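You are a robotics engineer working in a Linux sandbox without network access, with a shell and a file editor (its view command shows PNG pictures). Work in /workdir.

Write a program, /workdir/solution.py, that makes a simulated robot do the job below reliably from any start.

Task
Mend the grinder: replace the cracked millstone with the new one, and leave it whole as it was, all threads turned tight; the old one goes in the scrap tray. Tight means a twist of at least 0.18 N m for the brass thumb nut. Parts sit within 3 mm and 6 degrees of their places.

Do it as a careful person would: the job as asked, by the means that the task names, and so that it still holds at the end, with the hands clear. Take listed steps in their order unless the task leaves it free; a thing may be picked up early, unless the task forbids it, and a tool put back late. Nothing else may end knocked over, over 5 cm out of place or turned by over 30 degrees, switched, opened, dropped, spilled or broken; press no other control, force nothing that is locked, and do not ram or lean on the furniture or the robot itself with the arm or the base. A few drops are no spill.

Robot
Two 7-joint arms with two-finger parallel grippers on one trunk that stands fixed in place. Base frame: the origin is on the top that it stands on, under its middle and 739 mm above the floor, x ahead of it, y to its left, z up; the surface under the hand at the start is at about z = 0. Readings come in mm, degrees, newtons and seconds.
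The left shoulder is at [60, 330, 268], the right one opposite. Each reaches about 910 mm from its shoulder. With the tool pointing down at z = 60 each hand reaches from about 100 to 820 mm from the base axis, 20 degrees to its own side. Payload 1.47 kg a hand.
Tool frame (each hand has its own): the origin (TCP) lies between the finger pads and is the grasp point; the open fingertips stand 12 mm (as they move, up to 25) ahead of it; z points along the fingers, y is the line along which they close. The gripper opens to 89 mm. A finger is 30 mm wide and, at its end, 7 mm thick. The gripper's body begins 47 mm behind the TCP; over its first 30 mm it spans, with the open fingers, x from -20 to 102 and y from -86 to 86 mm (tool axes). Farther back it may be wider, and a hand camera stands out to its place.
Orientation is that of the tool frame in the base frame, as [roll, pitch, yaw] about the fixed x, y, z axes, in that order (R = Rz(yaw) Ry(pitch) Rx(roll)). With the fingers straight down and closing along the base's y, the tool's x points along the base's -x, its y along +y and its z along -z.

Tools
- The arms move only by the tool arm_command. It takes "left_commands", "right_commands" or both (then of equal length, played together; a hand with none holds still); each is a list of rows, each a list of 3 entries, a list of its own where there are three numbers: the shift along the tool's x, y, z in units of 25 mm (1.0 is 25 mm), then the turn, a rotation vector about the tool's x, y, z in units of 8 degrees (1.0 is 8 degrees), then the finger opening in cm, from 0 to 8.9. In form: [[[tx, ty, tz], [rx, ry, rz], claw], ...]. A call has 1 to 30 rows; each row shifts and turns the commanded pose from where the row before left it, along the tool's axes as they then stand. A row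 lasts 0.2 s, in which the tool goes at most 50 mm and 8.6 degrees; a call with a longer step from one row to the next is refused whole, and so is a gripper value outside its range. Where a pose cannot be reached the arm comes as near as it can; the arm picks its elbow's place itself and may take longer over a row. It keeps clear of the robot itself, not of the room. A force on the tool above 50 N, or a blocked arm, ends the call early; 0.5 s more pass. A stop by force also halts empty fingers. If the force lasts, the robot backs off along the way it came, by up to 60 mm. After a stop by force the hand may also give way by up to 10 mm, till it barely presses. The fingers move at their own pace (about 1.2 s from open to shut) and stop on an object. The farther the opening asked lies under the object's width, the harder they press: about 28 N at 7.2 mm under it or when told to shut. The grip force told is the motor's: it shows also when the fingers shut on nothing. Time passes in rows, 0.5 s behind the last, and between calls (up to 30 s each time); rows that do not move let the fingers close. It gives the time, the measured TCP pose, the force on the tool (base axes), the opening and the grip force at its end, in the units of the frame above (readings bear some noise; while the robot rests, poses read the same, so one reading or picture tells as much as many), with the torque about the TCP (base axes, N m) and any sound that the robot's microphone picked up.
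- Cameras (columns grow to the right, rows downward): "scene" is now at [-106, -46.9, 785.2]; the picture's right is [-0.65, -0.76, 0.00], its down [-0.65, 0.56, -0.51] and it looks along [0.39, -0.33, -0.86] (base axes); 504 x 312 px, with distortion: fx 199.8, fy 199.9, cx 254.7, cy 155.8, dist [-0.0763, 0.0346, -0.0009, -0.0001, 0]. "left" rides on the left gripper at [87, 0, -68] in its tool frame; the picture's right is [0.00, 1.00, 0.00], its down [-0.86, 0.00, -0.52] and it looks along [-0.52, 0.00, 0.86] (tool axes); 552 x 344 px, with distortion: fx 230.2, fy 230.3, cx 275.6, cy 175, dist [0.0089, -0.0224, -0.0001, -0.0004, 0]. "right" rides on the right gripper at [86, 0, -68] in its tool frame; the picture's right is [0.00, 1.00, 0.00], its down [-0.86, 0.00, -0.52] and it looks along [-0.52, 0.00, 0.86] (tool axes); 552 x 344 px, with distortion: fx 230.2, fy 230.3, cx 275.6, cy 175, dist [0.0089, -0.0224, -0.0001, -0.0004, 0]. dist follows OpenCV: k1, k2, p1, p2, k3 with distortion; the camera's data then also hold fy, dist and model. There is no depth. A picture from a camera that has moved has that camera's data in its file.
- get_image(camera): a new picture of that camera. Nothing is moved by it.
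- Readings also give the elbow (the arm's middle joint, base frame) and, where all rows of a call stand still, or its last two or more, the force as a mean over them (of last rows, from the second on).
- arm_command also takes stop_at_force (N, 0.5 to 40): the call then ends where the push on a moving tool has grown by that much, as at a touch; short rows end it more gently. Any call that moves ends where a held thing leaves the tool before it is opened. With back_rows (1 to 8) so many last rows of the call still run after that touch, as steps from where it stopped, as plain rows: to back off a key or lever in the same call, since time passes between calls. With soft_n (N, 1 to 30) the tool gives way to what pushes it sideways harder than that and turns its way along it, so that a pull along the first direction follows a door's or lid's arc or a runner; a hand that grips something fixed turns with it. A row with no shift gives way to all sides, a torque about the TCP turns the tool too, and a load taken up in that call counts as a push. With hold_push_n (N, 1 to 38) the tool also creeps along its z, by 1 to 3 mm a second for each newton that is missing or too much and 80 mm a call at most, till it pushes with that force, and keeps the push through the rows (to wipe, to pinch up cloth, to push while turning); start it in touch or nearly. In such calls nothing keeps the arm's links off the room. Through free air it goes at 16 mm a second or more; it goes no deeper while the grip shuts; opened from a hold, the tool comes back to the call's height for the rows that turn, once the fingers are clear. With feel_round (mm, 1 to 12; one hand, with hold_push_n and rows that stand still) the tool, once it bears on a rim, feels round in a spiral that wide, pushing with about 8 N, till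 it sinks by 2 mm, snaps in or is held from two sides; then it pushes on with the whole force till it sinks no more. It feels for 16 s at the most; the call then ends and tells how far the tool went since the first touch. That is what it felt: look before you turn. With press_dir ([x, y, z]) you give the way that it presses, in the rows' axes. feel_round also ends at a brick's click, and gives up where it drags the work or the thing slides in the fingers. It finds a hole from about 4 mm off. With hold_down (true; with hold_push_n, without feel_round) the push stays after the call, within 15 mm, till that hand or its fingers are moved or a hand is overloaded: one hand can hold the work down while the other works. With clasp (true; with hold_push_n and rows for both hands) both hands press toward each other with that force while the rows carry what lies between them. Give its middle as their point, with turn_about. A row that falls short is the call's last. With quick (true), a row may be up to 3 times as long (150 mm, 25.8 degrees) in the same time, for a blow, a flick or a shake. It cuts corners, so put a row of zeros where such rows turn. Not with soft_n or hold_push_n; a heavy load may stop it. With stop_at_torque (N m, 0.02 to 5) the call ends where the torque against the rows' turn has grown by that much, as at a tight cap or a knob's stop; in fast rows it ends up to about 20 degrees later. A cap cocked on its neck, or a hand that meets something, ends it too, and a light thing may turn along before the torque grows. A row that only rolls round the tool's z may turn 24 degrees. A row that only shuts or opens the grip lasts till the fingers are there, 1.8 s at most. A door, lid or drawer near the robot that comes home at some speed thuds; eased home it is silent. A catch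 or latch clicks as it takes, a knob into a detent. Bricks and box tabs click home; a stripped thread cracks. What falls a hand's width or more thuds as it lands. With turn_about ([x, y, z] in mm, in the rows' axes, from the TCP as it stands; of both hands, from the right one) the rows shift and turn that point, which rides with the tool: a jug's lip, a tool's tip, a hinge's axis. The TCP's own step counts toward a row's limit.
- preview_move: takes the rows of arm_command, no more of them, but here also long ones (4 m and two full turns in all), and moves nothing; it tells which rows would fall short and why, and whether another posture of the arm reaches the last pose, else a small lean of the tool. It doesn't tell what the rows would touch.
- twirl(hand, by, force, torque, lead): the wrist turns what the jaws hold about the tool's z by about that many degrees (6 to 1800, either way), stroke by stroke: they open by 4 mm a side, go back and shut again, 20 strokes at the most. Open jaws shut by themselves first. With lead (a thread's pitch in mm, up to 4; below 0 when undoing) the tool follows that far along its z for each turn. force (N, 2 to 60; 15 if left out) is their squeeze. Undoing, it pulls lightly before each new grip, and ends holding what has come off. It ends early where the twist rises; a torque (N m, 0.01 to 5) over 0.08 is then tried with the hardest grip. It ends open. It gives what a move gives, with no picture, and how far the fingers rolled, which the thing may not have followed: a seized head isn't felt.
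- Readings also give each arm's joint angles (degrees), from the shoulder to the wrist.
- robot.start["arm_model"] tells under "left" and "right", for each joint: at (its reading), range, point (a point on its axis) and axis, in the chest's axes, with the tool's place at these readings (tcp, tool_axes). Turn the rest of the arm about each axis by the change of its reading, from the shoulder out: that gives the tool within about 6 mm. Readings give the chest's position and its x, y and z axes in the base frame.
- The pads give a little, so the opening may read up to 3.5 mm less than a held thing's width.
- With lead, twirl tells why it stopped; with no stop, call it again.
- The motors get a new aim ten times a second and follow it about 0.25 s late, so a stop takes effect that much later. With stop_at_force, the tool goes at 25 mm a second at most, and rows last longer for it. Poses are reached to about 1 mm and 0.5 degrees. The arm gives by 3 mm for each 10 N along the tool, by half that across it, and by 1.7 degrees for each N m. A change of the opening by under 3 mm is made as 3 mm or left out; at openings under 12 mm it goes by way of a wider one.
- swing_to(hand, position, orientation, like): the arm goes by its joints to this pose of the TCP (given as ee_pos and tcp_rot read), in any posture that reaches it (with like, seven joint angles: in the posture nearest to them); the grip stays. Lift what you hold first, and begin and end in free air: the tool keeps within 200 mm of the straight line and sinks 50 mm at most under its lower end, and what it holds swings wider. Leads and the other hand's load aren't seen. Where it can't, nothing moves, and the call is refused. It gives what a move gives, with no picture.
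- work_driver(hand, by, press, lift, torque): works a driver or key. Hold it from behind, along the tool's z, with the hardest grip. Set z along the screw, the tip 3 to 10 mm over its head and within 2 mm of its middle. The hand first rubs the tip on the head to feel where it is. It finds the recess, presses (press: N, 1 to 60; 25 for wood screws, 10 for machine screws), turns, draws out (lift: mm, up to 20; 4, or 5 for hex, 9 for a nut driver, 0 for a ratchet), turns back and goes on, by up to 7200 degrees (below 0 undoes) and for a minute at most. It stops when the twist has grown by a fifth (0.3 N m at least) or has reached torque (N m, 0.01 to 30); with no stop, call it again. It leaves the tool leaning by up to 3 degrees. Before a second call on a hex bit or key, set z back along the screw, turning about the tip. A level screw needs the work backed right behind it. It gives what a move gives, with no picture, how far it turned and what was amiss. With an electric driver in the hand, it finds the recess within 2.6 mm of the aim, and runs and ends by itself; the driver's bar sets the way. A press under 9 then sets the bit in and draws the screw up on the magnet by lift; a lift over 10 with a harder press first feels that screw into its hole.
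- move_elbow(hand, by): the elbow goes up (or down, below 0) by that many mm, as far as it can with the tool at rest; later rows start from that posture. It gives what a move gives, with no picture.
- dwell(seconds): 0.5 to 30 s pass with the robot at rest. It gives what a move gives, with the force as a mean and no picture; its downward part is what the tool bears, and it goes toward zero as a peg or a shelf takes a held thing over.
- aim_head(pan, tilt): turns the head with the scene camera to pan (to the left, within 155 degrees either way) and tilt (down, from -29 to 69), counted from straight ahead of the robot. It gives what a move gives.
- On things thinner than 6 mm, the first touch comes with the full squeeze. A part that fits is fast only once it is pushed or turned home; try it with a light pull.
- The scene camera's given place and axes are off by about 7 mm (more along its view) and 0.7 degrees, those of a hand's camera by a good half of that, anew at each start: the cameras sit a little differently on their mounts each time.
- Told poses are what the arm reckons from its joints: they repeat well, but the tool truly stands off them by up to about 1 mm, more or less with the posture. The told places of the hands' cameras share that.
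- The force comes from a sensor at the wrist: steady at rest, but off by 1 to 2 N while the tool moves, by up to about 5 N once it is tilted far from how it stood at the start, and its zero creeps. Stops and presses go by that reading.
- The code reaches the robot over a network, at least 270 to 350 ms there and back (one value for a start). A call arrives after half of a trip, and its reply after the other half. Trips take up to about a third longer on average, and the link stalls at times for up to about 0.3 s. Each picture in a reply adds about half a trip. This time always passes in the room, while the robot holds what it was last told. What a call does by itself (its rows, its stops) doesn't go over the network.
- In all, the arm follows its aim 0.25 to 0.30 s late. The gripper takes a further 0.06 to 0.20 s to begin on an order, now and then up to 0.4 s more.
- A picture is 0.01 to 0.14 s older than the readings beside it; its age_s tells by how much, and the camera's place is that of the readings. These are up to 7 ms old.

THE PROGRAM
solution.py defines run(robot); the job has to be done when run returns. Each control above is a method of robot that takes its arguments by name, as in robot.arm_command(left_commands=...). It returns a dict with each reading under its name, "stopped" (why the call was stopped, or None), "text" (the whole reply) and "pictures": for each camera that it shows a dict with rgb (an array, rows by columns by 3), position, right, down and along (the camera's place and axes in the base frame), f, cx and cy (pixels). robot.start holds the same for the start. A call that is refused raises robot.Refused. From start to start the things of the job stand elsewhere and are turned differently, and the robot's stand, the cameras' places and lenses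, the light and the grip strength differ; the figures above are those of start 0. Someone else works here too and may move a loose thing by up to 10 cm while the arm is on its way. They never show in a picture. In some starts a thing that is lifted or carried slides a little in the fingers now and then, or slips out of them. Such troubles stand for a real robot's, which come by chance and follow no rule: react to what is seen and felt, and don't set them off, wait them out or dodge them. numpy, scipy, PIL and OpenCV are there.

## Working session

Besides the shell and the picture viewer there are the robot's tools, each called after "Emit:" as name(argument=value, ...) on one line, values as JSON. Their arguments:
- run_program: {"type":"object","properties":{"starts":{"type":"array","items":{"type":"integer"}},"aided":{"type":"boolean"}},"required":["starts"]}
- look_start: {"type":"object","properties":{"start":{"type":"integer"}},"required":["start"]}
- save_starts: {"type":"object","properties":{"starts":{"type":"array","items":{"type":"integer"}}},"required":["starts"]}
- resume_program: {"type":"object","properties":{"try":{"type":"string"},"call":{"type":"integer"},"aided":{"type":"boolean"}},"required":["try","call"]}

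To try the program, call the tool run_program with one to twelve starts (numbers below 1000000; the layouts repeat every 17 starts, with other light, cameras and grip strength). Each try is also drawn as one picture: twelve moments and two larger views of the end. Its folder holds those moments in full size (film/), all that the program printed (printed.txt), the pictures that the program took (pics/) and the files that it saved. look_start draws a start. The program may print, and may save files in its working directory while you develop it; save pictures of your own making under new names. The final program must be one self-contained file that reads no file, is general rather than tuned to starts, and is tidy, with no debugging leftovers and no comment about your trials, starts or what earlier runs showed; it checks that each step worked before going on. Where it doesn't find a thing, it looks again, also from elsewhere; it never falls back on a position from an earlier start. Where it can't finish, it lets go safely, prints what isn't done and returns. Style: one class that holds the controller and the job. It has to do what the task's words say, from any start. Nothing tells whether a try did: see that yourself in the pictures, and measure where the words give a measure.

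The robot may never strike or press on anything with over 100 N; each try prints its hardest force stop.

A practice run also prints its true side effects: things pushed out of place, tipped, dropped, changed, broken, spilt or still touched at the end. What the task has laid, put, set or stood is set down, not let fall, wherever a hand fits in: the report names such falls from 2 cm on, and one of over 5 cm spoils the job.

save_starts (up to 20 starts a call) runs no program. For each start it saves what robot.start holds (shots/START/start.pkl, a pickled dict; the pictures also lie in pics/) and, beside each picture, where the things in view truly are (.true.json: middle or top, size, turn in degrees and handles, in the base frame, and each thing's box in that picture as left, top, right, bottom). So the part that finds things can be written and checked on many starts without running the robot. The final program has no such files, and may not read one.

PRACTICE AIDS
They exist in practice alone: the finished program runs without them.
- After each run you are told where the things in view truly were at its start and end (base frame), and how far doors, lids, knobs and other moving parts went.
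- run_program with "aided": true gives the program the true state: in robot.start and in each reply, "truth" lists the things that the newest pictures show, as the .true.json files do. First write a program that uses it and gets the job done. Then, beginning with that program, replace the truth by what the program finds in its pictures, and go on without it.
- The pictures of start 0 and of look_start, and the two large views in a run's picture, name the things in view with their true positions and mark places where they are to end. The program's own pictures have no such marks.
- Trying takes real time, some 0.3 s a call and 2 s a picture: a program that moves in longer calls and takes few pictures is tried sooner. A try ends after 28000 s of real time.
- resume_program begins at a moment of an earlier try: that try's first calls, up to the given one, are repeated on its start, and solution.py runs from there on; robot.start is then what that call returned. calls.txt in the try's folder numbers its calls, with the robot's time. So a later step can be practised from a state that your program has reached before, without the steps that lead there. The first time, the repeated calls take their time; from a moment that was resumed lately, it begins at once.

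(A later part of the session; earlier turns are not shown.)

```bash
cd /workdir && cat src/b_job.py
```

```text
class GrinderJob:
    """Controller and job. A stance is a tool pose as (x, y, z, yaw of the camera's side, lean toward that side).

    LookupError means that a step went amiss and can be tried again, RuntimeError that the job can't go on.
    """

    def __init__(self, robot):
        self.robot = robot
        self.state = dict(robot.start)
        self.arms = {hand: self.read_arm(hand) for hand in HANDS}
        self.claw = {hand: self.state[f"{hand}_opening"] for hand in HANDS}
        self.mounts = {camera: np.zeros(6) for camera in (*HANDS, "scene")}
        self.table_colour = {}
        self.rests = {}
        self.room = None
        self.stack = ["base", *STRIPPING[::-1]]
        self.places = {}
        self.held = None
        self.worker = None
        self.station_yaw = None
        self.calibrated = set()
        self.parked = set()
        self.spoilt = []
        self.strayed = set()
        self.seen = {}
        self.busy = HANDS[0]
        self.nut_turns = 0.0
        self.scrapped = self.tight = False

    # ------------------------------------------------------------------ readings and plain moves

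    def read_arm(self, hand):
        model = self.state["arm_model"][hand]
        chest, axes = np.array(self.state["chest position"]), np.array(self.state["chest axes"])
        directions = np.array(model["axis"]) @ axes
        return SimpleNamespace(
            at=np.array(model["at"]), limits=np.transpose(model["range"]) + [[4], [-4]],
            points=np.array(model["point"]) @ axes + chest, tcp=np.array(model["tcp"]) @ axes + chest,
            axes=directions / np.linalg.norm(directions, axis=1, keepdims=True),
            tool=Rotation.from_matrix((np.array(model["tool_axes"]) @ axes).T).as_matrix())

    def tool(self, hand):
        return (np.array(self.state[f"{hand}_ee_pos"]),
                Rotation.from_euler("xyz", self.state[f"{hand}_tcp_rot"], degrees=True).as_matrix())

    def stance(self, hand):
        position, axes = self.tool(hand)
        return np.r_[position, heading(axes[:, 1]) + 90, np.degrees(np.arctan2(-axes[2, 0], -axes[2, 2]))]

    def joints(self, hand):
        return np.array(self.state[f"{hand}_joint angles"])

    def opening(self, hand):
        return self.state[f"{hand}_opening"]

    def call(self, control, **arguments):
        """Use a control and keep its readings. Gives why it stopped, if it did."""
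        reply = getattr(self.robot, control)(**arguments)
        self.state.update(reply)
        stop = reply["stopped"]
        if self.held and ("left the tool" in (stop or "") or self.opening(self.held.hand) < GRIPS[self.held.name][0] - 7):
            name = self.held.name
            self.places[name], self.held = upright(self.load_pose()[0] * [1, 1, 0]), None
            self.stray(name, "slipped out of the fingers")
        return stop

    def stray(self, name, trouble="isn't where it was"):
        """Note that a thing has to be looked for, and break off the step."""
        self.strayed.add(name)
        raise LookupError(f"the {name} {trouble}")

    def rows(self, hand, rows, **options):
        """Play rows of (shift, turn) in the tool's axes."""
        self.busy = hand
        commands = [[(np.array(shift) / 25).tolist(), (np.array(twist) / 8).tolist(), min(self.claw[hand], 89) / 10]
                    for shift, twist in rows]
        return self.call("arm_command", **{f"{hand}_commands": commands}, **options)

    def follow(self, hand, stances, **options):
        """Pass through the stances, a row for each; more where the step is too long for one."""
        path = [self.stance(hand)]
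        for stance in stances:
            change = np.r_[stance[:3] - path[-1][:3], wrap(stance[3:] - path[-1][3:])]
            count = int(max(np.linalg.norm(change[:3]) / 44, np.hypot(*change[3:]) / 7.5)) + 1
            path += list(path[-1] + change * np.arange(1, count + 1)[:, None] / count)
        for part in np.array_split(path[1:], (len(path) - 2) // 30 + 1) if len(stances) else ():
            position, axes = self.tool(hand)
            rows = []
            for stance in part:
                aim = attitudes(stance)
                rows.append(((stance[:3] - position) @ axes, Rotation.from_matrix(axes.T @ aim).as_rotvec(degrees=True)))
                position, axes = stance[:3], aim
            stop = self.rows(hand, rows, **options)
            if stop:
                return stop
            now = self.tool(hand)
            if np.linalg.norm(now[0] - position) > 5 or Rotation.from_matrix(now[1].T @ axes).magnitude() > 0.03:
                return "the arm fell short"
        return None

    def line(self, hand, stance, step=20.0, **options):
        """Go straight to the stance."""
        start = self.stance(hand)
        change = stance - start
        change[3] = wrap(change[3])
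        count = int(max(np.linalg.norm(change[:3]) / step, np.hypot(*change[3:]) / 6)) + 1
        return self.follow(hand, start + change * np.arange(1, count + 1)[:, None] / count, **options)

    def rise(self, hand, z, step=15.0):
        stance = self.stance(hand)
        if z > stance[2] + 1 and self.line(hand, np.r_[stance[:2], z, stance[3:]], step):
            raise LookupError("the hand was stopped on its way up")

    def sink(self, hand, stance, ledges=(), force=4.0, hop=0.0):
        """Hop up, go across and down to the stance till a touch; slowly where the TCP is near a ledge's height."""
        here = self.stance(hand) + lifted(hop)
        heights = [here[2]]
        while heights[-1] > stance[2]:
            below = [ledge + 2.5 for ledge in ledges if ledge - 2 < heights[-1]]
            heights.append(max(min(heights[-1] - 0.6, max(below + [heights[-1] - 5])), stance[2]))
        path = [np.r_[stance[:2], z, stance[3:]] for z in heights]
        return self.follow(hand, [here] + path if hop else path, stop_at_force=force)

    def set_claw(self, hand, opening):
        self.claw[hand] = opening
        self.rows(hand, [((0, 0, 0), (0, 0, 0))])

    def roll(self, hand, angle, **options):
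        """Turn the tool about its own axis; above zero is clockwise for a tool that points down."""
        count = int(abs(angle) / 20) + 1
        return self.rows(hand, [((0, 0, 0), (0, 0, angle / count))] * count, **options)

    def swing(self, hand, stance, joints):
        orientation = Rotation.from_matrix(attitudes(stance)).as_euler("xyz", degrees=True)
        try:
            return self.call("swing_to", hand=hand, position=stance[:3].tolist(), orientation=orientation.tolist(),
                             like=joints.tolist())
        except self.robot.Refused as refusal:
            return str(refusal)

    # ------------------------------------------------------------------ the room and ways through it

    def map_room(self, views):
        """Find the table, the wall behind it and what stands on it: space is free where the table shows behind it."""
        cells = GRID_ORIGIN + GRID_STEP * np.moveaxis(np.indices(GRID_SIZE), 0, -1)
        free = np.zeros(GRID_SIZE, bool)
        for view in views:
            table = cv2.morphologyEx((view.tints["table"] > 0.5).astype(np.uint8), cv2.MORPH_OPEN, np.ones((4, 4)))
            for name, pose in self.places.items():
                shape = stacked(self.stack) if name == "base" else SHAPES[name]
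                points = outline(shape, (view.position - pose[0]) @ pose[1], 8.0)[0] @ pose[1].T + pose[0]
                if ((points - view.position) @ view.axes[2]).min() > 50:
                    hull = cv2.convexHull(project(view, points).astype(np.int32))
                    cv2.fillConvexPoly(table, hull, 1)
                    cv2.polylines(table, [hull], True, 1, 9)
            free |= sample(table, project(view, cells)) > 0
        labels, _ = ndimage.label(ndimage.binary_opening(free[..., 0], np.ones((3, 3))))
        near = labels[np.linalg.norm(cells[:, :, 0, :2], axis=-1) < 450]
        if not near.any():
            raise RuntimeError("the table isn't in sight")
        top = labels == np.bincount(near[near > 0]).argmax()
        middle, size, angle = cv2.minAreaRect(cells[:, :, 0, :2][top].astype(np.float32))
        across = bearing(angle + 90 * (size[0] > size[1]))
        edge = np.r_[middle, 0] + np.linspace(-0.45, 0.45, 40)[:, None] * max(size) * np.cross(UP, across)
        shade = [np.nanmedian([sample(view.tints["bright"], project(view, edge + side * across * (min(size) / 2 + 20)), np.nan)
                               for view in views]) for side in (1, -1)]
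        if shade[1] < shade[0]:
            across = -across
        inside = np.all([np.abs((cells[:, :, 0, :2] - middle) @ bearing(angle + 90 * k)[:2]) < size[k] / 2 - 25
                         for k in (0, 1)], 0)
        for arm in self.arms.values():
            inside &= np.linalg.norm(cells[:, :, 0, :2] - arm.points[0, :2], axis=-1) > 125
        filled = np.logical_and.accumulate(~free, -1) & inside[..., None]
        self.room = SimpleNamespace(
            wall=(across, across[:2] @ middle + min(size) / 2), table=top, cells=cells[:, :, 0],
            margin=ndimage.distance_transform_edt(top) * GRID_STEP,
            gaps=ndimage.distance_transform_edt(~filled) * GRID_STEP - GRID_STEP / 2)

    def cell(self, points):
        index = np.clip(np.round((points - GRID_ORIGIN) / GRID_STEP).astype(int), 0, np.array(GRID_SIZE) - 1)
        return tuple(np.moveaxis(index, -1, 0))

    def gaps(self, hand, points, skip):
        """The distance of the points from all that the hand's arm must keep clear of, save the things in skip."""
        normal, distance = self.room.wall
        ceiling = GRID_ORIGIN[2] + GRID_STEP * GRID_SIZE[2]
        gaps = [distance - points @ normal,
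                np.hypot(self.room.gaps[self.cell(points)], np.maximum(points[..., 2] - ceiling, 0))]
        for name, pose in self.places.items():
            if name not in skip:
                gaps.append(gap_to(SHAPES[name], pose, points))
        if "base" not in skip:
            gaps += [gap_to(stacked(self.stack), self.places["base"], points),
                     gap_to(GRINDER_BULK, self.places["base"], points)]
        other = HANDS[hand == HANDS[0]]
        gaps.append(gap_to(ARM_FOOT, upright(self.arms[other].points[0] * [1, 1, 0]), points))
        rest = self.rests[other]
        centres, radii = arm_balls(self.arms[other], rest.joints)
        position, axes, balls = rest.stance[:3], attitudes(rest.stance), hand_balls(89)[-9:]
        head = np.array(self.robot.start["pictures"]["scene"]["position"])
        for centre, radius in [*zip(centres, radii), *zip(balls[:, :3] @ axes.T + position, balls[:, 3] + 30),
                               *((head * t, 45) for t in np.linspace(0.1, 1, 14))]:
            gaps.append(np.linalg.norm(points - centre, axis=-1) - radius)
        return np.min(gaps, 0)

    def hand_clearance(self, hand, stances, opening, skip=(), load=None):
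        """The room left around the hand at each stance, and around the load: points in the tool's axes."""
        balls = hand_balls(opening)
        if load is not None:
            balls = np.vstack([balls, np.c_[load, np.zeros(len(load))]])
        centres = balls[:, :3] @ np.swapaxes(attitudes(stances), -1, -2) + stances[..., None, :3]
        shoulder = self.arms[hand].points[1]
        gaps = np.min([self.gaps(hand, centres, skip), gap_to(ARM_FOOT, upright(shoulder * [1, 1, 0]), centres),
                       np.linalg.norm(centres - shoulder, axis=-1) - 75], 0)
        return (gaps - balls[:, 3]).min(-1)

    def arm_clearance(self, hand, joints):
        centres, radii = arm_balls(self.arms[hand], joints)
        return (self.gaps(hand, centres[..., 2:, :], ()) - radii[2:]).min(-1) - 10

    def polar(self, hand, stances):
        """Stances as (distance, azimuth, z, yaw from the azimuth, lean) about the arm's foot."""
        x, y = np.moveaxis(stances[..., :2] - self.arms[hand].points[0, :2], -1, 0)
        azimuth = np.degrees(np.arctan2(y, x))
        return np.stack([np.hypot(x, y), azimuth, stances[..., 2], wrap(stances[..., 3] - azimuth), stances[..., 4]], -1)

    def from_polar(self, hand, polar):
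        distance, azimuth, z, yaw, lean = np.moveaxis(polar, -1, 0)
        x, y = self.arms[hand].points[0, :2]
        return np.stack([x + distance * np.cos(np.radians(azimuth)), y + distance * np.sin(np.radians(azimuth)),
                         z, yaw + azimuth, lean], -1)

    def natural_postures(self, hand, paths):
        """The joint angles along each short path of stances, coming from the arm reaching straight out at it."""
        arm = self.arms[hand]
        seed = np.tile([0.0, -20, 0, 120, 0, 80, 0], (len(paths), 1))
        tcp = arm_frames(arm, seed[:1])[0][0]
        goal = self.polar(hand, paths[:, 0])
        start = goal * [0, 1, 0, 0, 0] + [np.linalg.norm((tcp - arm.points[0])[:2]), 0, tcp[2], 0, 0]
        seed[:, 0] = wrap(goal[:, 1] - heading(tcp - arm.points[0])) * np.sign(arm.axes[0, 2])
        lead_in = start[:, None] + (goal - start)[:, None] * np.linspace(0, 1, 10)[:, None]
        joints, reached = postures(arm, seed, np.concatenate([self.from_polar(hand, lead_in), paths], 1))
        return joints[:, 10:], reached[:, 10:]

    def rate(self, hand, paths, opening, skip=()):
        """The least room that hand and arm have along each short path of stances; far below zero if out of reach."""
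        joints, reached = self.natural_postures(hand, paths)
        room = np.minimum(self.hand_clearance(hand, paths, opening, skip), self.arm_clearance(hand, joints))
        ease = np.minimum((joints - self.arms[hand].limits[0]).min(-1), (self.arms[hand].limits[1] - joints).min(-1))
        strain = np.maximum(60 - joints[..., 3], 0) + np.maximum(25 - np.abs(joints[..., 5]), 0)
        return np.where(reached, np.minimum(np.minimum(room, 4 * ease + 5), 40 - 1.5 * strain), -1000).min(-1)

    def travel(self, hand, goal):
        """Go to the stance on an arc about the arm's foot, as low as the things in between allow."""
        for other in HANDS:
            if other != hand and np.linalg.norm(self.stance(other)[:3] - self.rests[other].stance[:3]) > 20:
                self.cross(other, self.rests[other].stance)
        self.cross(hand, goal)
        natural = self.natural_postures(hand, goal[None, None])[0][0, 0]
        if np.abs(natural - self.joints(hand))[2] > 12 and goal[2] > SPINDLE_TOP + 30:
            self.swing(hand, goal, natural)

    def cross(self, hand, goal):
        path = self.way(hand, goal)
        if path is None:
            raise LookupError(f"the {hand} hand finds no free way")
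        stop = self.follow(hand, path)
        if stop:
            raise LookupError(f"the {hand} hand was stopped on its way: {stop}")

    def way(self, hand, goal):
        """The stances on the way to the goal, or None where no way is free."""
        start, end = self.polar(hand, self.stance(hand)), self.polar(hand, goal)
< truncated lines 276-556 >
        if abs(self.opening(hand) - GRIPS[name][0]) > 5:
            self.set_claw(hand, self.wide(name))
            raise LookupError(f"the fingers didn't get the {name}")
        position, axes = self.tool(hand)
        attitude = pose[1] if name == "crank" else turn(self.stance(hand)[3] * UP)
        self.held = SimpleNamespace(name=name, hand=hand, pose=((pose[0] - position) @ axes * [1, 0, 1], axes.T @ attitude))

    def let_go(self):
        name, hand, self.held = self.held.name, self.held.hand, None
        self.set_claw(hand, min(GRIPS[name][0] + 14, 89))

    def reach_down(self, hand, stance):
        if self.sink(hand, stance):
            raise LookupError("the hand touched something on its way down")

    def pick(self, name, hand, lean):
        """Take a part from the table."""
        self.claw[hand] = self.wide(name)
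        for _ in range(4):
            aim = self.places[name]
            stance, room = self.choose_grip(name, aim, hand, lean, [name])
            if room < 2:
                raise LookupError(f"the {hand} hand has no room at the {name}")
            self.travel(hand, stance + lifted(HOVER))
            pose = self.locate(name, self.look(hand), 9 if name in self.parked else 24)
            if np.linalg.norm((pose[0] - aim[0])[:2]) < 6:
                break
        yaw = heading(-pose[1][:, 0]) if name == "crank" else stance[3]
        stance = self.choose_grip(name, upright(pose[0] * [1, 1, 0], yaw + 180 * (name == "crank")), hand, lean, [name], [yaw])[0]
        self.reach_down(hand, stance)
        self.close_on(name, hand, (pose[0] * [1, 1, 0], pose[1]))
        del self.places[name]
        self.rise(hand, stance[2] + HOVER)

    def set_down(self, pose, skip=()):
        """Stand the held part at the pose, by touch."""
        name, hand = self.held.name, self.held.hand
        yaw = heading(pose[1][:, 0]) + 180 * (name == "crank")
        self.travel(hand, self.load_stance(pose[0] + HOVER * UP, yaw))
        view = self.look(hand)
        self.locate_load(view)
        if "tray" in skip:
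            before = self.places["tray"][0]
            shift = (self.locate("tray", view, 24)[0] - before) * [1, 1, 0]
            pose = pose[0] + shift, pose[1]
        elif sample(view.tints["table"], project(view, ring(GRIPS[name][0] / 2 + 8, 0, 16) + pose[0])).mean() < 0.6:
            self.spoilt.append(pose[0])
            raise LookupError(f"the place chosen for the {name} isn't free")
        stance = self.load_stance(pose[0], yaw)
        self.line(hand, stance + lifted(30))
        touched = self.sink(hand, stance - lifted(12), stance[2] + np.array([1, -3, -7]), 2)
        if not touched or self.stance(hand)[2] > stance[2] + 8:
            self.spoilt.append(pose[0])
            raise LookupError(f"the {name} didn't meet the table where it should")
        origin, axes = self.load_pose()
        self.let_go()
        self.places[name] = upright(origin * [1, 1, 0] + pose[0] * UP, heading(axes[:, 0]))
        self.parked.add(name)
        self.scrapped |= "tray" in skip
        self.rise(hand, stance[2] + HOVER)
        self.locate(name, self.look(hand))

    def held_lean(self):
        return LEAN if self.load_stance(np.zeros(3), 0)[4] > LEAN / 2 else 0

    def park(self, needs=()):
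        self.set_down(self.choose_spot(self.held.name, [(self.held.hand, self.held_lean()), *needs]))

    # ------------------------------------------------------------------ work on the grinder

    def over_grinder(self, name):
        """The stance that grips the part in its seat, and the one from which the hand goes down to it."""
        origin, axes = self.places["base"]
        yaw = {"nut": heading(origin - self.arms[self.worker].points[0]),
               "crank": heading(-axes[:, 0])}.get(name, self.station_yaw)
        stance = self.grip_stances(name, origin + SEATS[name] * UP, yaw, GRIPS[name][2])[0]
        return stance, stance + lifted(max(OVER_SPINDLE - SEATS[name], 50))

    def approach(self, name):
        """Bring the open fingers to just above a part on the grinder, and measure how it sits."""
        hand = self.worker
        self.claw[hand] = self.wide(name)
        stance, hover = self.over_grinder(name)
        self.travel(hand, hover)
        view = self.look(hand)
        self.locate_base(view, 0.5)
        if hover[2] > stance[2] + 60:
            self.reach_down(hand, self.over_grinder(name)[0] + lifted(45))
            view = self.look(hand)
            self.locate_base(view, 1.5)
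        return self.locate_mounted(name, view)

    def take_off(self, name):
        """Lift a part off the spindle."""
        hand = self.worker
        origin, axes = self.approach(name)
        level, hover = self.over_grinder(name)
        level[:2] = origin[:2]
        stance = level
        if name == "crank":
            level[3], sag, hub = heading(-axes[:, 0]), np.degrees(np.arcsin(-axes[2, 0])), origin + 6 * axes[:, 2]
            level[:2] = hub[:2]
            stance = np.r_[hub + turn(sag * axes[:, 1]) @ (level[:3] - hub), level[3], -sag]
        self.reach_down(hand, stance)
        if name == "nut":
            self.unscrew(stance)
        else:
            self.close_on(name, hand, (np.r_[origin[:2], SEATS[name]], axes))
        self.stack.remove(name)
        if name == "crank":
            self.line(hand, level + lifted(2), 1.5)
        self.withdraw(hover[2])

    def withdraw(self, height):
        """Draw the held part up along the spindle, and see where that leaves the grinder."""
        hand = self.worker
        start = self.stance(hand)
        for k, z in enumerate([start[2] + 45, height] if height > start[2] + 60 else [height]):
            if self.line(hand, np.r_[start[:2], z, start[3:]], 5, stop_at_force=12):
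                raise LookupError(f"the {self.held.name} sticks on the spindle")
            if k == 0:
                self.locate_base(self.look(hand), 1.5)

    def unscrew(self, stance):
        """Undo the nut by half turns, till a light pull finds it free. Ends holding it."""
        hand = self.worker
        if not self.nut_turns:
            self.call("twirl", hand=hand, by=-40, force=40, lead=-1)
        for _ in range(20):
            self.claw[hand] = GRIPS["nut"][0] + 12
            risen = min(self.nut_turns, 6)
            self.regrip(stance + [0, 0, risen, -90, 0])
            self.close_on("nut", hand, upright(np.r_[stance[:2], SEATS["nut"] + risen]))
            self.roll(hand, -180)
            self.nut_turns += 0.5
            if not self.pull_holds():
                return
            self.let_go()
        raise LookupError("the nut doesn't come off")

    def regrip(self, stance):
        """Roll the open hand back to the stance."""
        hand = self.worker
        angle = self.polar(hand, self.stance(hand))[3] - self.polar(hand, stance)[3]
        if abs(angle) > 12:
            self.roll(hand, angle - 5 * np.sign(angle))
        self.line(hand, stance)

    def pull_holds(self):
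        """Whether the thread keeps the gripped nut from following a light pull."""
        hand = self.worker
        return self.rows(hand, [((0, 0, -0.6), (0, 0, 0))] * 10, stop_at_force=4) is not None

    def start_thread(self):
        """With the nut resting on the stud: turn it till the thread holds it."""
        hand = self.worker
        self.roll(hand, 175, hold_push_n=3)
        if not self.pull_holds():
            raise LookupError("the nut's thread didn't take")
        self.let_go()
        self.stack.append("nut")
        self.run_down(self.stance(hand))

    def run_down(self, stance):
        """Screw the nut down by half turns till it is snug, and tighten it."""
        hand = self.worker
        seated = self.over_grinder("nut")[0]
        for stroke in range(24):
            self.regrip(np.r_[stance[:2], max(stance[2] - 0.5 * stroke, seated[2]), seated[3] + 90, 0])
            self.set_claw(hand, 0)
            snug = self.roll(hand, 180, stop_at_torque=0.08)
            self.set_claw(hand, GRIPS["nut"][0] + 12)
            if snug:
                break
        self.regrip(np.r_[self.stance(hand)[:3], seated[3] + 30, 0])
        self.call("twirl", hand=hand, by=180, force=40, torque=TIGHTENING, lead=1)
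        self.set_claw(hand, self.wide("nut"))
        self.rise(hand, self.over_grinder("nut")[1][2])
        view = self.look(hand)
        self.locate_base(view, 1.5)
        self.locate_mounted("nut", view)
        self.tight = True

    def put_on(self):
        """Let the held part down into its seat; where it catches, try the likeliest place that hasn't been tried."""
        name, hand = self.held.name, self.worker
        stance, hover = self.over_grinder(name)
        yaw = stance[3] + 88 * (name == "nut")
        floor = SPINDLE_TOP - 0.5 if name == "nut" else SEATS[name]
        self.travel(hand, self.load_stance(self.places["base"][0] + (hover[2] - stance[2] + SEATS[name]) * UP, yaw))
        view = self.look(hand)
        self.locate_load(view)
        self.locate_base(view, 0.3 if GRIPS[name][2] else 1.0)
        origin, axes = self.places["base"]
        if name == "crank":
            yaw = heading(-axes[:, 0]) + wrap(self.stance(hand)[3] - heading(-self.load_pose()[1][:, 0]))
        aim = self.load_stance(np.r_[self.seen.get(name, origin)[:2], origin[2] + floor], yaw)
        ledges = [aim[2] + ledge - floor for ledge in (*LEDGES[name], floor)]
        offsets = lattice((3, 0.2), (3, 0.2))[:, :2]
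        odds = np.exp(-0.5 * (np.linalg.norm(offsets, axis=1) / 1.0) ** 2)
        play = 0.35 if name == "crank" else 0.8
        for attempt in range(14):
            best = offsets[ndimage.gaussian_filter(odds.reshape(31, 31), 3).argmax()]
            touched = self.sink(hand, aim + np.r_[best, -6, 0, 0], ledges, 2, 3 * (attempt > 0))
            missed = (self.stance(hand) - aim)[:3]
            if touched and missed[2] < 3:
                return self.start_thread() if name == "nut" else self.release_seated(hover)
            if not touched:
                break
            odds *= 1 - 0.9 * np.exp(-0.5 * (np.linalg.norm(offsets - missed[:2], axis=1) / play) ** 4)
        raise LookupError(f"the {name} doesn't go into its seat")

    def release_seated(self, hover):
        name, hand = self.held.name, self.worker
        self.let_go()
        self.stack.append(name)
        self.rise(hand, self.stance(hand)[2] + 45)
        self.claw[hand] = self.wide(name)
        view = self.look(hand)
        self.locate_base(view, 1.5)
        pose = self.locate_mounted(name, view)
        if name == "cover":
            self.seen["hopper"] = pose[0]
        self.rise(hand, hover[2])

    # ------------------------------------------------------------------ the job

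    def ferry_hand(self, name, pose, skip):
        """The hand that has most room to grip the part from above at the pose; the working one if it has enough."""
        rooms = {hand: self.choose_grip(name, pose, hand, 0, skip)[1] for hand in HANDS}
        hand = self.worker if rooms[self.worker] > 8 else max(rooms, key=rooms.get)
        if rooms[hand] < 0:
            raise RuntimeError(f"no hand has room for the {name}")
        if hand not in self.calibrated:
            self.calibrate(hand)
        return hand

    def fetch(self, name):
        """Get a part from the table into the working hand, gripped as the grinder needs it."""
        lean = GRIPS[name][2]
        if self.choose_grip(name, self.places[name], self.worker, lean, [name])[1] < 8:
            self.pick(name, self.ferry_hand(name, self.places[name], [name]), 0)
            self.park([(self.worker, lean)])
        self.pick(name, self.worker, lean)

    def scrap(self, name):
        """Lay the part in the tray; where the grip on it can't get in there, stand it aside and take it from above."""
        origin, axes = self.places["tray"]
        floor = origin * [1, 1, 0] + TRAY_FLOOR * UP, axes
        if self.held and self.choose_grip(name, floor, self.held.hand, self.held_lean(), ["tray"])[1] < 8:
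            self.park([(hand, 0) for hand in HANDS if self.choose_grip(name, floor, hand, 0, ["tray"])[1] > 8][:1])
        if not self.held:
            self.pick(name, self.ferry_hand(name, floor, ["tray", name]), 0)
        stance = self.choose_grip(name, floor, self.held.hand, self.held_lean(), ["tray"])[0]
        self.set_down(upright(floor[0], stance[3]), ["tray"])

    def get_ready(self):
        """Raise both hands to where their cameras overlook the table, and find the things of the job."""
        for hand in HANDS:
            stance = self.from_polar(hand, np.array([300, self.polar(hand, self.stance(hand))[1], 600, 0, -31]))
            self.line(hand, stance, 40)
            self.rests[hand] = SimpleNamespace(stance=stance, joints=self.joints(hand))
        self.strayed = {"base", "tray", "new millstone"}
        self.map_room(self.survey())

    def regain(self):
        """Look for what has strayed: from where the hand is, then from afar."""
        views = [self.look(self.busy)]
        if not all([self.find(name, views) for name in sorted(self.strayed)]):
            if self.held:
                self.park()
            self.survey()

    def back_off(self):
        """After a step that went amiss, go straight up till the hand and its load are clear."""
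        hand = self.busy
        if not self.held:
            self.set_claw(hand, max(self.claw[hand], min(self.opening(hand) + 14, 89)))
        stance = self.stance(hand)
        lowest = self.load_pose()[0][2] if self.held else stance[2] - 30
        clear = OVER_SPINDLE if np.linalg.norm((stance[:3] - self.places["base"][0])[:2]) < 60 else HOVER
        if lowest < clear - 3:
            self.line(hand, stance + lifted(clear - lowest), 5, stop_at_force=15)

    def advance(self):
        """Do the next thing that the state of the job asks for."""
        old = STRIPPING[-1]
        if self.strayed:
            self.regain()
        elif self.worker not in self.calibrated:
            self.choose_station()
            self.calibrate(self.worker)
            self.choose_station()
        elif old in self.stack:
            self.park() if self.held else self.take_off(self.stack[-1])
        elif not self.scrapped:
            self.scrap(old)
        elif "nut" in self.stack:
            self.approach("nut")
            self.run_down(self.over_grinder("nut")[0])
        elif not self.held:
            self.fetch(BUILDING[len(self.stack) - 1])
        else:
            self.put_on()

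    def run(self):
        self.get_ready()
        troubles = 0
        while not self.tight:
            try:
                self.advance()
            except LookupError as trouble:
                troubles += 1
                if troubles > 3:
                    raise RuntimeError(trouble)
                self.back_off()
        self.cross(self.worker, self.rests[self.worker].stance)


def run(robot):
    GrinderJob(robot).run()
```

```bash
cd /workdir; ls -la . dev bak bak/v1 runs | head -150; cat dev/build.sh dev/tail.py
```

```text
.:
total 120
drwxr-xr-x 10 agent agent  4096 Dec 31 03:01 .
drwxr-xr-x 22 root  root   4096 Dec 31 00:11 ..
drwxr-xr-x  3 agent agent  4096 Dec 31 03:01 bak
drwxr-xr-x  2 agent agent  4096 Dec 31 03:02 dev
drwxr-xr-x  2 agent agent  4096 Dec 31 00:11 pics
drwxr-xr-x 48 agent agent  4096 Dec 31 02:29 runs
drwxr-xr-x 19 agent agent  4096 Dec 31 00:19 shots
-rw-r--r--  1 agent agent 75659 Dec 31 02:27 solution.py
drwxr-xr-x  2 agent agent  4096 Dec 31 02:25 src
drwxr-xr-x  3 agent agent  4096 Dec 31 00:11 start0
drwxr-xr-x  2 agent agent  4096 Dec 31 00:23 view

bak:
total 12
drwxr-xr-x  3 agent agent 4096 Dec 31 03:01 .
drwxr-xr-x 10 agent agent 4096 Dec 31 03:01 ..
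drwxr-xr-x  2 agent agent 4096 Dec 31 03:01 v1

bak/v1:
total 80
drwxr-xr-x 2 agent agent  4096 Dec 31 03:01 .
drwxr-xr-x 3 agent agent  4096 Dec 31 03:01 ..
-rw-r--r-- 1 agent agent 22509 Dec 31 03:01 a_head.py
-rw-r--r-- 1 agent agent 46633 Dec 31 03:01 b_job.py

dev:
total 192
drwxr-xr-x  2 agent agent 4096 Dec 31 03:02 .
drwxr-xr-x 10 agent agent 4096 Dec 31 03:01 ..
-rw-r--r--  1 agent agent 1713 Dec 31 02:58 bias.py
-rw-r--r--  1 agent agent  977 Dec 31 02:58 bias2.py
-rw-r--r--  1 agent agent 1913 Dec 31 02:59 bias3.py
-rwxr-xr-x  1 agent agent  292 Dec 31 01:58 build.sh
-rw-r--r--  1 agent agent 1816 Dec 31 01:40 c1.py
-rw-r--r--  1 agent agent  298 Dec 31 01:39 data.py
-rw-r--r--  1 agent agent 1340 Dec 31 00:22 e1.py
-rw-r--r--  1 agent agent  830 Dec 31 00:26 e2.py
-rw-r--r--  1 agent agent  599 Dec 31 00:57 e3.py
-rw-r--r--  1 agent agent 1379 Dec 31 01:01 e4.py
-rw-r--r--  1 agent agent 2052 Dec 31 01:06 e5.py
-rw-r--r--  1 agent agent 1832 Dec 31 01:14 e6.py
-rw-r--r--  1 agent agent 1967 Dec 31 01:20 e7.py
-rw-r--r--  1 agent agent 1733 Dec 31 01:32 e8.py
-rw-r--r--  1 agent agent 1929 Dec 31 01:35 e9.py
-rw-r--r--  1 agent agent 2254 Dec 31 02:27 fake.py
-rw-r--r--  1 agent agent  887 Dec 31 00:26 k1.py
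-rw-r--r--  1 agent agent 1562 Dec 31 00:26 kin.py
-rw-r--r--  1 agent agent 1505 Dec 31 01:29 lay.py
-rwxr-xr-x  1 agent agent  224 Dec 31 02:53 lf.sh
-rwxr-xr-x  1 agent agent  484 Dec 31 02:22 lg.sh
-rw-r--r--  1 agent agent 4812 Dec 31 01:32 lib.py
-rw-r--r--  1 agent agent  676 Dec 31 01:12 ml.py
-rw-r--r--  1 agent agent  553 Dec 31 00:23 mont.py
-rw-r--r--  1 agent agent 1482 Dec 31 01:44 mounts.pkl
-rw-r--r--  1 agent agent 2350 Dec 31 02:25 opt.py
-rw-r--r--  1 agent agent 1610 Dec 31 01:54 ov.py
-rw-r--r--  1 agent agent 1668 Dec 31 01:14 rect.py
-rw-r--r--  1 agent agent  623 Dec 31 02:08 replay.py
-rw-r--r--  1 agent agent 2935 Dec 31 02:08 rp.py
-rw-r--r--  1 agent agent 1839 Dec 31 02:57 sl.py
-rw-r--r--  1 agent agent  847 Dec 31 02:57 st.py
-rw-r--r--  1 agent agent 1284 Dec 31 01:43 t1.py
-rw-r--r--  1 agent agent 2145 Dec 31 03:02 t10.py
-rw-r--r--  1 agent agent 1585 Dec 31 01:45 t2.py
-rw-r--r--  1 agent agent 1130 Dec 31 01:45 t3.py
-rw-r--r--  1 agent agent  645 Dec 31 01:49 t4.py
-rw-r--r--  1 agent agent  702 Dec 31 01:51 t5.py
-rw-r--r--  1 agent agent 1907 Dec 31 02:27 t6.py
-rw-r--r--  1 agent agent  412 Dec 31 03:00 t7.py
-rw-r--r--  1 agent agent 1098 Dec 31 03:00 t8.py
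-rw-r--r--  1 agent agent 2455 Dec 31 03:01 t9.py
-rw-r--r--  1 agent agent 6517 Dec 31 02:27 tail.py
-rw-r--r--  1 agent agent  429 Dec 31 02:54 tr.py

runs:
total 192
drwxr-xr-x 48 agent agent 4096 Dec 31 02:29 .
drwxr-xr-x 10 agent agent 4096 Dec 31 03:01 ..
drwxr-xr-x  4 agent agent 4096 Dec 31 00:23 002_start1
drwxr-xr-x  4 agent agent 4096 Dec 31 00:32 003_start1
drwxr-xr-x  4 agent agent 4096 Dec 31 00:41 004_start1
drwxr-xr-x  4 agent agent 4096 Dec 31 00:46 005_start1
drwxr-xr-x  4 agent agent 4096 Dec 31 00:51 006_start1
drwxr-xr-x  4 agent agent 4096 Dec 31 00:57 007_start1
drwxr-xr-x  4 agent agent 4096 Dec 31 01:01 008_start1
drwxr-xr-x  4 agent agent 4096 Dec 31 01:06 009_start1
drwxr-xr-x  4 agent agent 4096 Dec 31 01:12 010_start1
drwxr-xr-x  4 agent agent 4096 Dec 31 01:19 011_start1
drwxr-xr-x  4 agent agent 4096 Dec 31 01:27 012_start1
drwxr-xr-x  4 agent agent 4096 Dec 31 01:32 013_start0
drwxr-xr-x  4 agent agent 4096 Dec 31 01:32 013_start1
drwxr-xr-x  4 agent agent 4096 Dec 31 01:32 013_start2
drwxr-xr-x  4 agent agent 4096 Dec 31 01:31 013_start3
drwxr-xr-x  4 agent agent 4096 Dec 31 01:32 013_start4
drwxr-xr-x  4 agent agent 4096 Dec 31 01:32 013_start5
drwxr-xr-x  4 agent agent 4096 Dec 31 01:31 013_start6
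drwxr-xr-x  4 agent agent 4096 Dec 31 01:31 013_start7
drwxr-xr-x  4 agent agent 4096 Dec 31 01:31 013_start8
drwxr-xr-x  4 agent agent 4096 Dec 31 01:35 014_start10
drwxr-xr-x  4 agent agent 4096 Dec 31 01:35 014_start11
drwxr-xr-x  4 agent agent 4096 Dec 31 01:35 014_start12
drwxr-xr-x  4 agent agent 4096 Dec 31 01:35 014_start13
drwxr-xr-x  4 agent agent 4096 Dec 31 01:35 014_start14
drwxr-xr-x  4 agent agent 4096 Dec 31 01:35 014_start15
drwxr-xr-x  4 agent agent 4096 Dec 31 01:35 014_start16
drwxr-xr-x  4 agent agent 4096 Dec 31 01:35 014_start9
drwxr-xr-x  4 agent agent 4096 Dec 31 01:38 015_start1
drwxr-xr-x  4 agent agent 4096 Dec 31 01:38 015_start18
drwxr-xr-x  4 agent agent 4096 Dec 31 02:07 016_start0
drwxr-xr-x  4 agent agent 4096 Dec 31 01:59 016_start1
drwxr-xr-x  4 agent agent 4096 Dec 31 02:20 017_start0
drwxr-xr-x  4 agent agent 4096 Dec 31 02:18 017_start1
drwxr-xr-x  4 agent agent 4096 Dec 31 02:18 017_start12
drwxr-xr-x  4 agent agent 4096 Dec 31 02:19 017_start8
drwxr-xr-x  4 agent agent 4096 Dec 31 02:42 018_start0
drwxr-xr-x  4 agent agent 4096 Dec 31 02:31 018_start1
drwxr-xr-x  4 agent agent 4096 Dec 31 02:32 018_start12
drwxr-xr-x  4 agent agent 4096 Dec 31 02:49 018_start16
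drwxr-xr-x  4 agent agent 4096 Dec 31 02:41 018_start2
drwxr-xr-x  4 agent agent 4096 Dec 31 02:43 018_start3
drwxr-xr-x  4 agent agent 4096 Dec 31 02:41 018_start6
drwxr-xr-x  4 agent agent 4096 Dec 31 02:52 018_start7
drwxr-xr-x  4 agent agent 4096 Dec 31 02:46 018_start8
drwxr-xr-x  4 agent agent 4096 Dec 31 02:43 018_start9
#!/bin/bash
# build.sh [dev [try call]]
cd /workdir
cat src/a_head.py src/b_job.py > solution.py
if [ "$1" = dev ]; then cat dev/tail.py >> solution.py; [ -n "$2" ] && sed -i "s/^RESUME = None/RESUME = ('$2', $3)/" solution.py; fi
python -c "import ast;ast.parse(open('solution.py').read())"


# ---------------------------------------------------------------- DEV ONLY
import pickle, traceback, time, copy
np.set_printoptions(precision=1, suppress=True, linewidth=220)
RESUME = None


class Proxy:
    def __init__(s, robot, replay=None):
        s.r = robot; s.Refused = robot.Refused; s.start = replay[0][2] if replay else robot.start
        s.log = [('start', {}, s.start)]; s.replay = replay or []; s.f = open('log.txt', 'w'); s.depth = 0
        s.truth = {}; s.ctx = []; s.pics = 0; s.note(s.start); s.t = 0

    def note(s, rep):
        for x in rep.get('truth', []) or []: s.truth[x['name']] = x

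    def w(s, *a):
        print('  ' * s.depth + ' '.join(str(x) for x in a), file=s.f, flush=True)

    def __getattr__(s, name):
        def f(**kw):
            n = len(s.log)
            if n < len(s.replay):
                nm, k0, rep = s.replay[n]
                assert nm == name, (n, nm, name)
                if isinstance(rep, str):
                    s.log.append((name, kw, rep)); raise s.Refused(rep)
            else:
                try: rep = getattr(s.r, name)(**kw)
                except s.Refused as e:
                    s.log.append((name, kw, str(e))); s.w(f'#{n}', name, 'REFUSED', e); raise
            s.log.append((name, kw, rep)); s.note(rep)
            h = kw.get('hand') or ('left' if 'left_commands' in kw else 'right')
            if name == 'get_image': s.w(f'#{n} pic', kw['camera']); return rep
            s.t = rep['time_s']
            opts = {k: (len(v) if k.endswith('commands') else v) for k, v in kw.items() if k not in ('hand', 'position', 'orientation', 'like')}
            R = Rotation.from_euler('xyz', rep[h + '_tcp_rot'], degrees=True).as_matrix()
            yl = np.array([wrap(heading(R[:, 1]) + 90), np.degrees(np.arctan2(-R[2, 0], -R[2, 2])), np.degrees(np.arcsin(R[2, 1]))])
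            s.w(f'#{n} {s.t:.0f}s', name.replace('arm_command', 'cmd'), h[0], ' '.join(f'{k.replace("left_commands", "n").replace("right_commands", "n")}={v}' for k, v in opts.items()), np.array(rep[h + '_ee_pos']), yl,
                'F', np.array(rep[h + '_ft_force']), 'Tz', rep[h + '_ft_torque'][2], 'op', rep[h + '_opening'], 'STOP ' + rep['stopped'][:(60 if name == 'arm_command' else 300)] if rep['stopped'] else '')
            extra = [l for l in rep['text'].split('\n') if l and not l.startswith(('left_', 'right_', 'chest', 'head', 'time_s', 'truth', 'stopped', 'Stopped'))]
            if extra and (name != 'arm_command' or 'sound' in ' '.join(extra) or 'feel_round' in kw): s.w('    ', ' | '.join(extra)[:400])
            return rep
        return f


TRUE = dict(base='grinder base', tray='scrap', nut='brass thumb nut')


def true_pose(P, name):
    t = P.truth.get(TRUE.get(name, name)) or next((v for k, v in P.truth.items() if name in k), None)
    if not t: return None
    if name == 'tray': return np.r_[t['top'][:2], 0], t['yaw'], 0
    return np.array(t['centre']) - [0, 0, t['size'][2] / 2], t['yaw'], t.get('tilt')


def versus(P, name, pose, job, hand=None):
    t = true_pose(P, name)
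    text = f'{name} at {pose[0]} yaw {heading(pose[1][:, 0]):.1f} tilt {np.degrees(np.arccos(min(pose[1][2, 2], 1))):.1f}'
    if t is None: return text
    centre = pose[0] + pose[1] @ [37.5, 0, 20] - 20 * UP if name == 'crank' else pose[0]
    if name not in ('base', 'tray', 'crank'):
        half = SHAPES[name]['turned'][0][1][-1][0] / 2; centre = pose[0] + half * (pose[1][:, 2] - UP)
    hand = hand or job.worker
    d = (centre - t[0]) @ turn(job.stance(hand)[3] * UP) if hand else centre - t[0]
    return text + f' ERR {d} true yaw {t[1]} tilt {t[2]}'


def run(robot):
    replay = None
    if RESUME: replay = pickle.load(open(f'/workdir/runs/{RESUME[0]}/log.pkl', 'rb'))['log'][:RESUME[1] + 1]
    P = Proxy(robot, replay)
    g = globals(); last = {}
    for fn in ('fit', 'match'):
        def wrapf(fn, f0):
            def f(*a, **k):
                r = f0(*a, **k); last[fn] = round(float(r[1]), 2); return r
            return f
        g[fn] = wrapf(fn, g[fn])
    def trace(name):
        f0 = getattr(GrinderJob, name)
        def f(self, *a, **k):
            vis = name.startswith('locate')
            if not vis: P.w('>', name, *[x for x in a if isinstance(x, (str, int, float, list))]); P.depth += 1
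            else:
                before = copy.deepcopy(dict(stack=self.stack, places=self.places, held=self.held, worker=self.worker))
                last.clear()
            t0 = time.process_time()
            try: r = f0(self, *a, **k)
            except Exception as e:
                P.w('!!', name, repr(e), last if vis else ''); raise
            finally:
                if not vis: P.depth -= 1
                else: P.ctx.append(dict(fn=name, call=len(P.log) - 1, args=[x for x in a if not isinstance(x, SimpleNamespace)], truth=dict(P.truth), state={k: v for k, v in self.state.items() if k.startswith(('left', 'right'))}, mounts=copy.deepcopy(self.mounts), colour=self.table_colour, after=copy.deepcopy(dict(places=self.places, held=self.held)), **before))
            if vis:
                what = 'base' if name == 'locate_base' else self.held.name if name == 'locate_load' else a[0]
                pose = self.places['base'] if name == 'locate_base' else self.load_pose() if name == 'locate_load' else r
                P.ctx[-1]['result'] = (what, pose)
                P.w('=', name, versus(P, what, pose, self, self.held.hand if self.held else None), last, f'off {self.held.pose[0]}' if name == 'locate_load' else '', f'{time.process_time() - t0:.1f}s')
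            if name == 'calibrate': P.w('= mount', self.mounts[a[0]], versus(P, 'base', self.places['base'], self), last)
            if name == 'choose_station': P.w('= station', self.worker, round(self.station_yaw))
            return r
        setattr(GrinderJob, name, f)
    for name in dir(GrinderJob):
        if name.startswith('locate') or name in TRACED: trace(name)
    job = GrinderJob(P); t0 = time.process_time()
    try: job.run()
    except Exception:
        P.w(traceback.format_exc()); print(traceback.format_exc()[-300:])
    finally:
        pickle.dump(dict(log=P.log, ctx=P.ctx), open('log.pkl', 'wb'))
        print('calls', len(P.log), 'time', P.t, 'cpu', round(time.process_time() - t0))


TRACED = 'start_thread run_down back_off survey calibrate choose_station take_off park scrap fetch pick put_on set_down unscrew screw_on tighten withdraw release_seated recover find_again give_up regain unmount inspect'.split()
```

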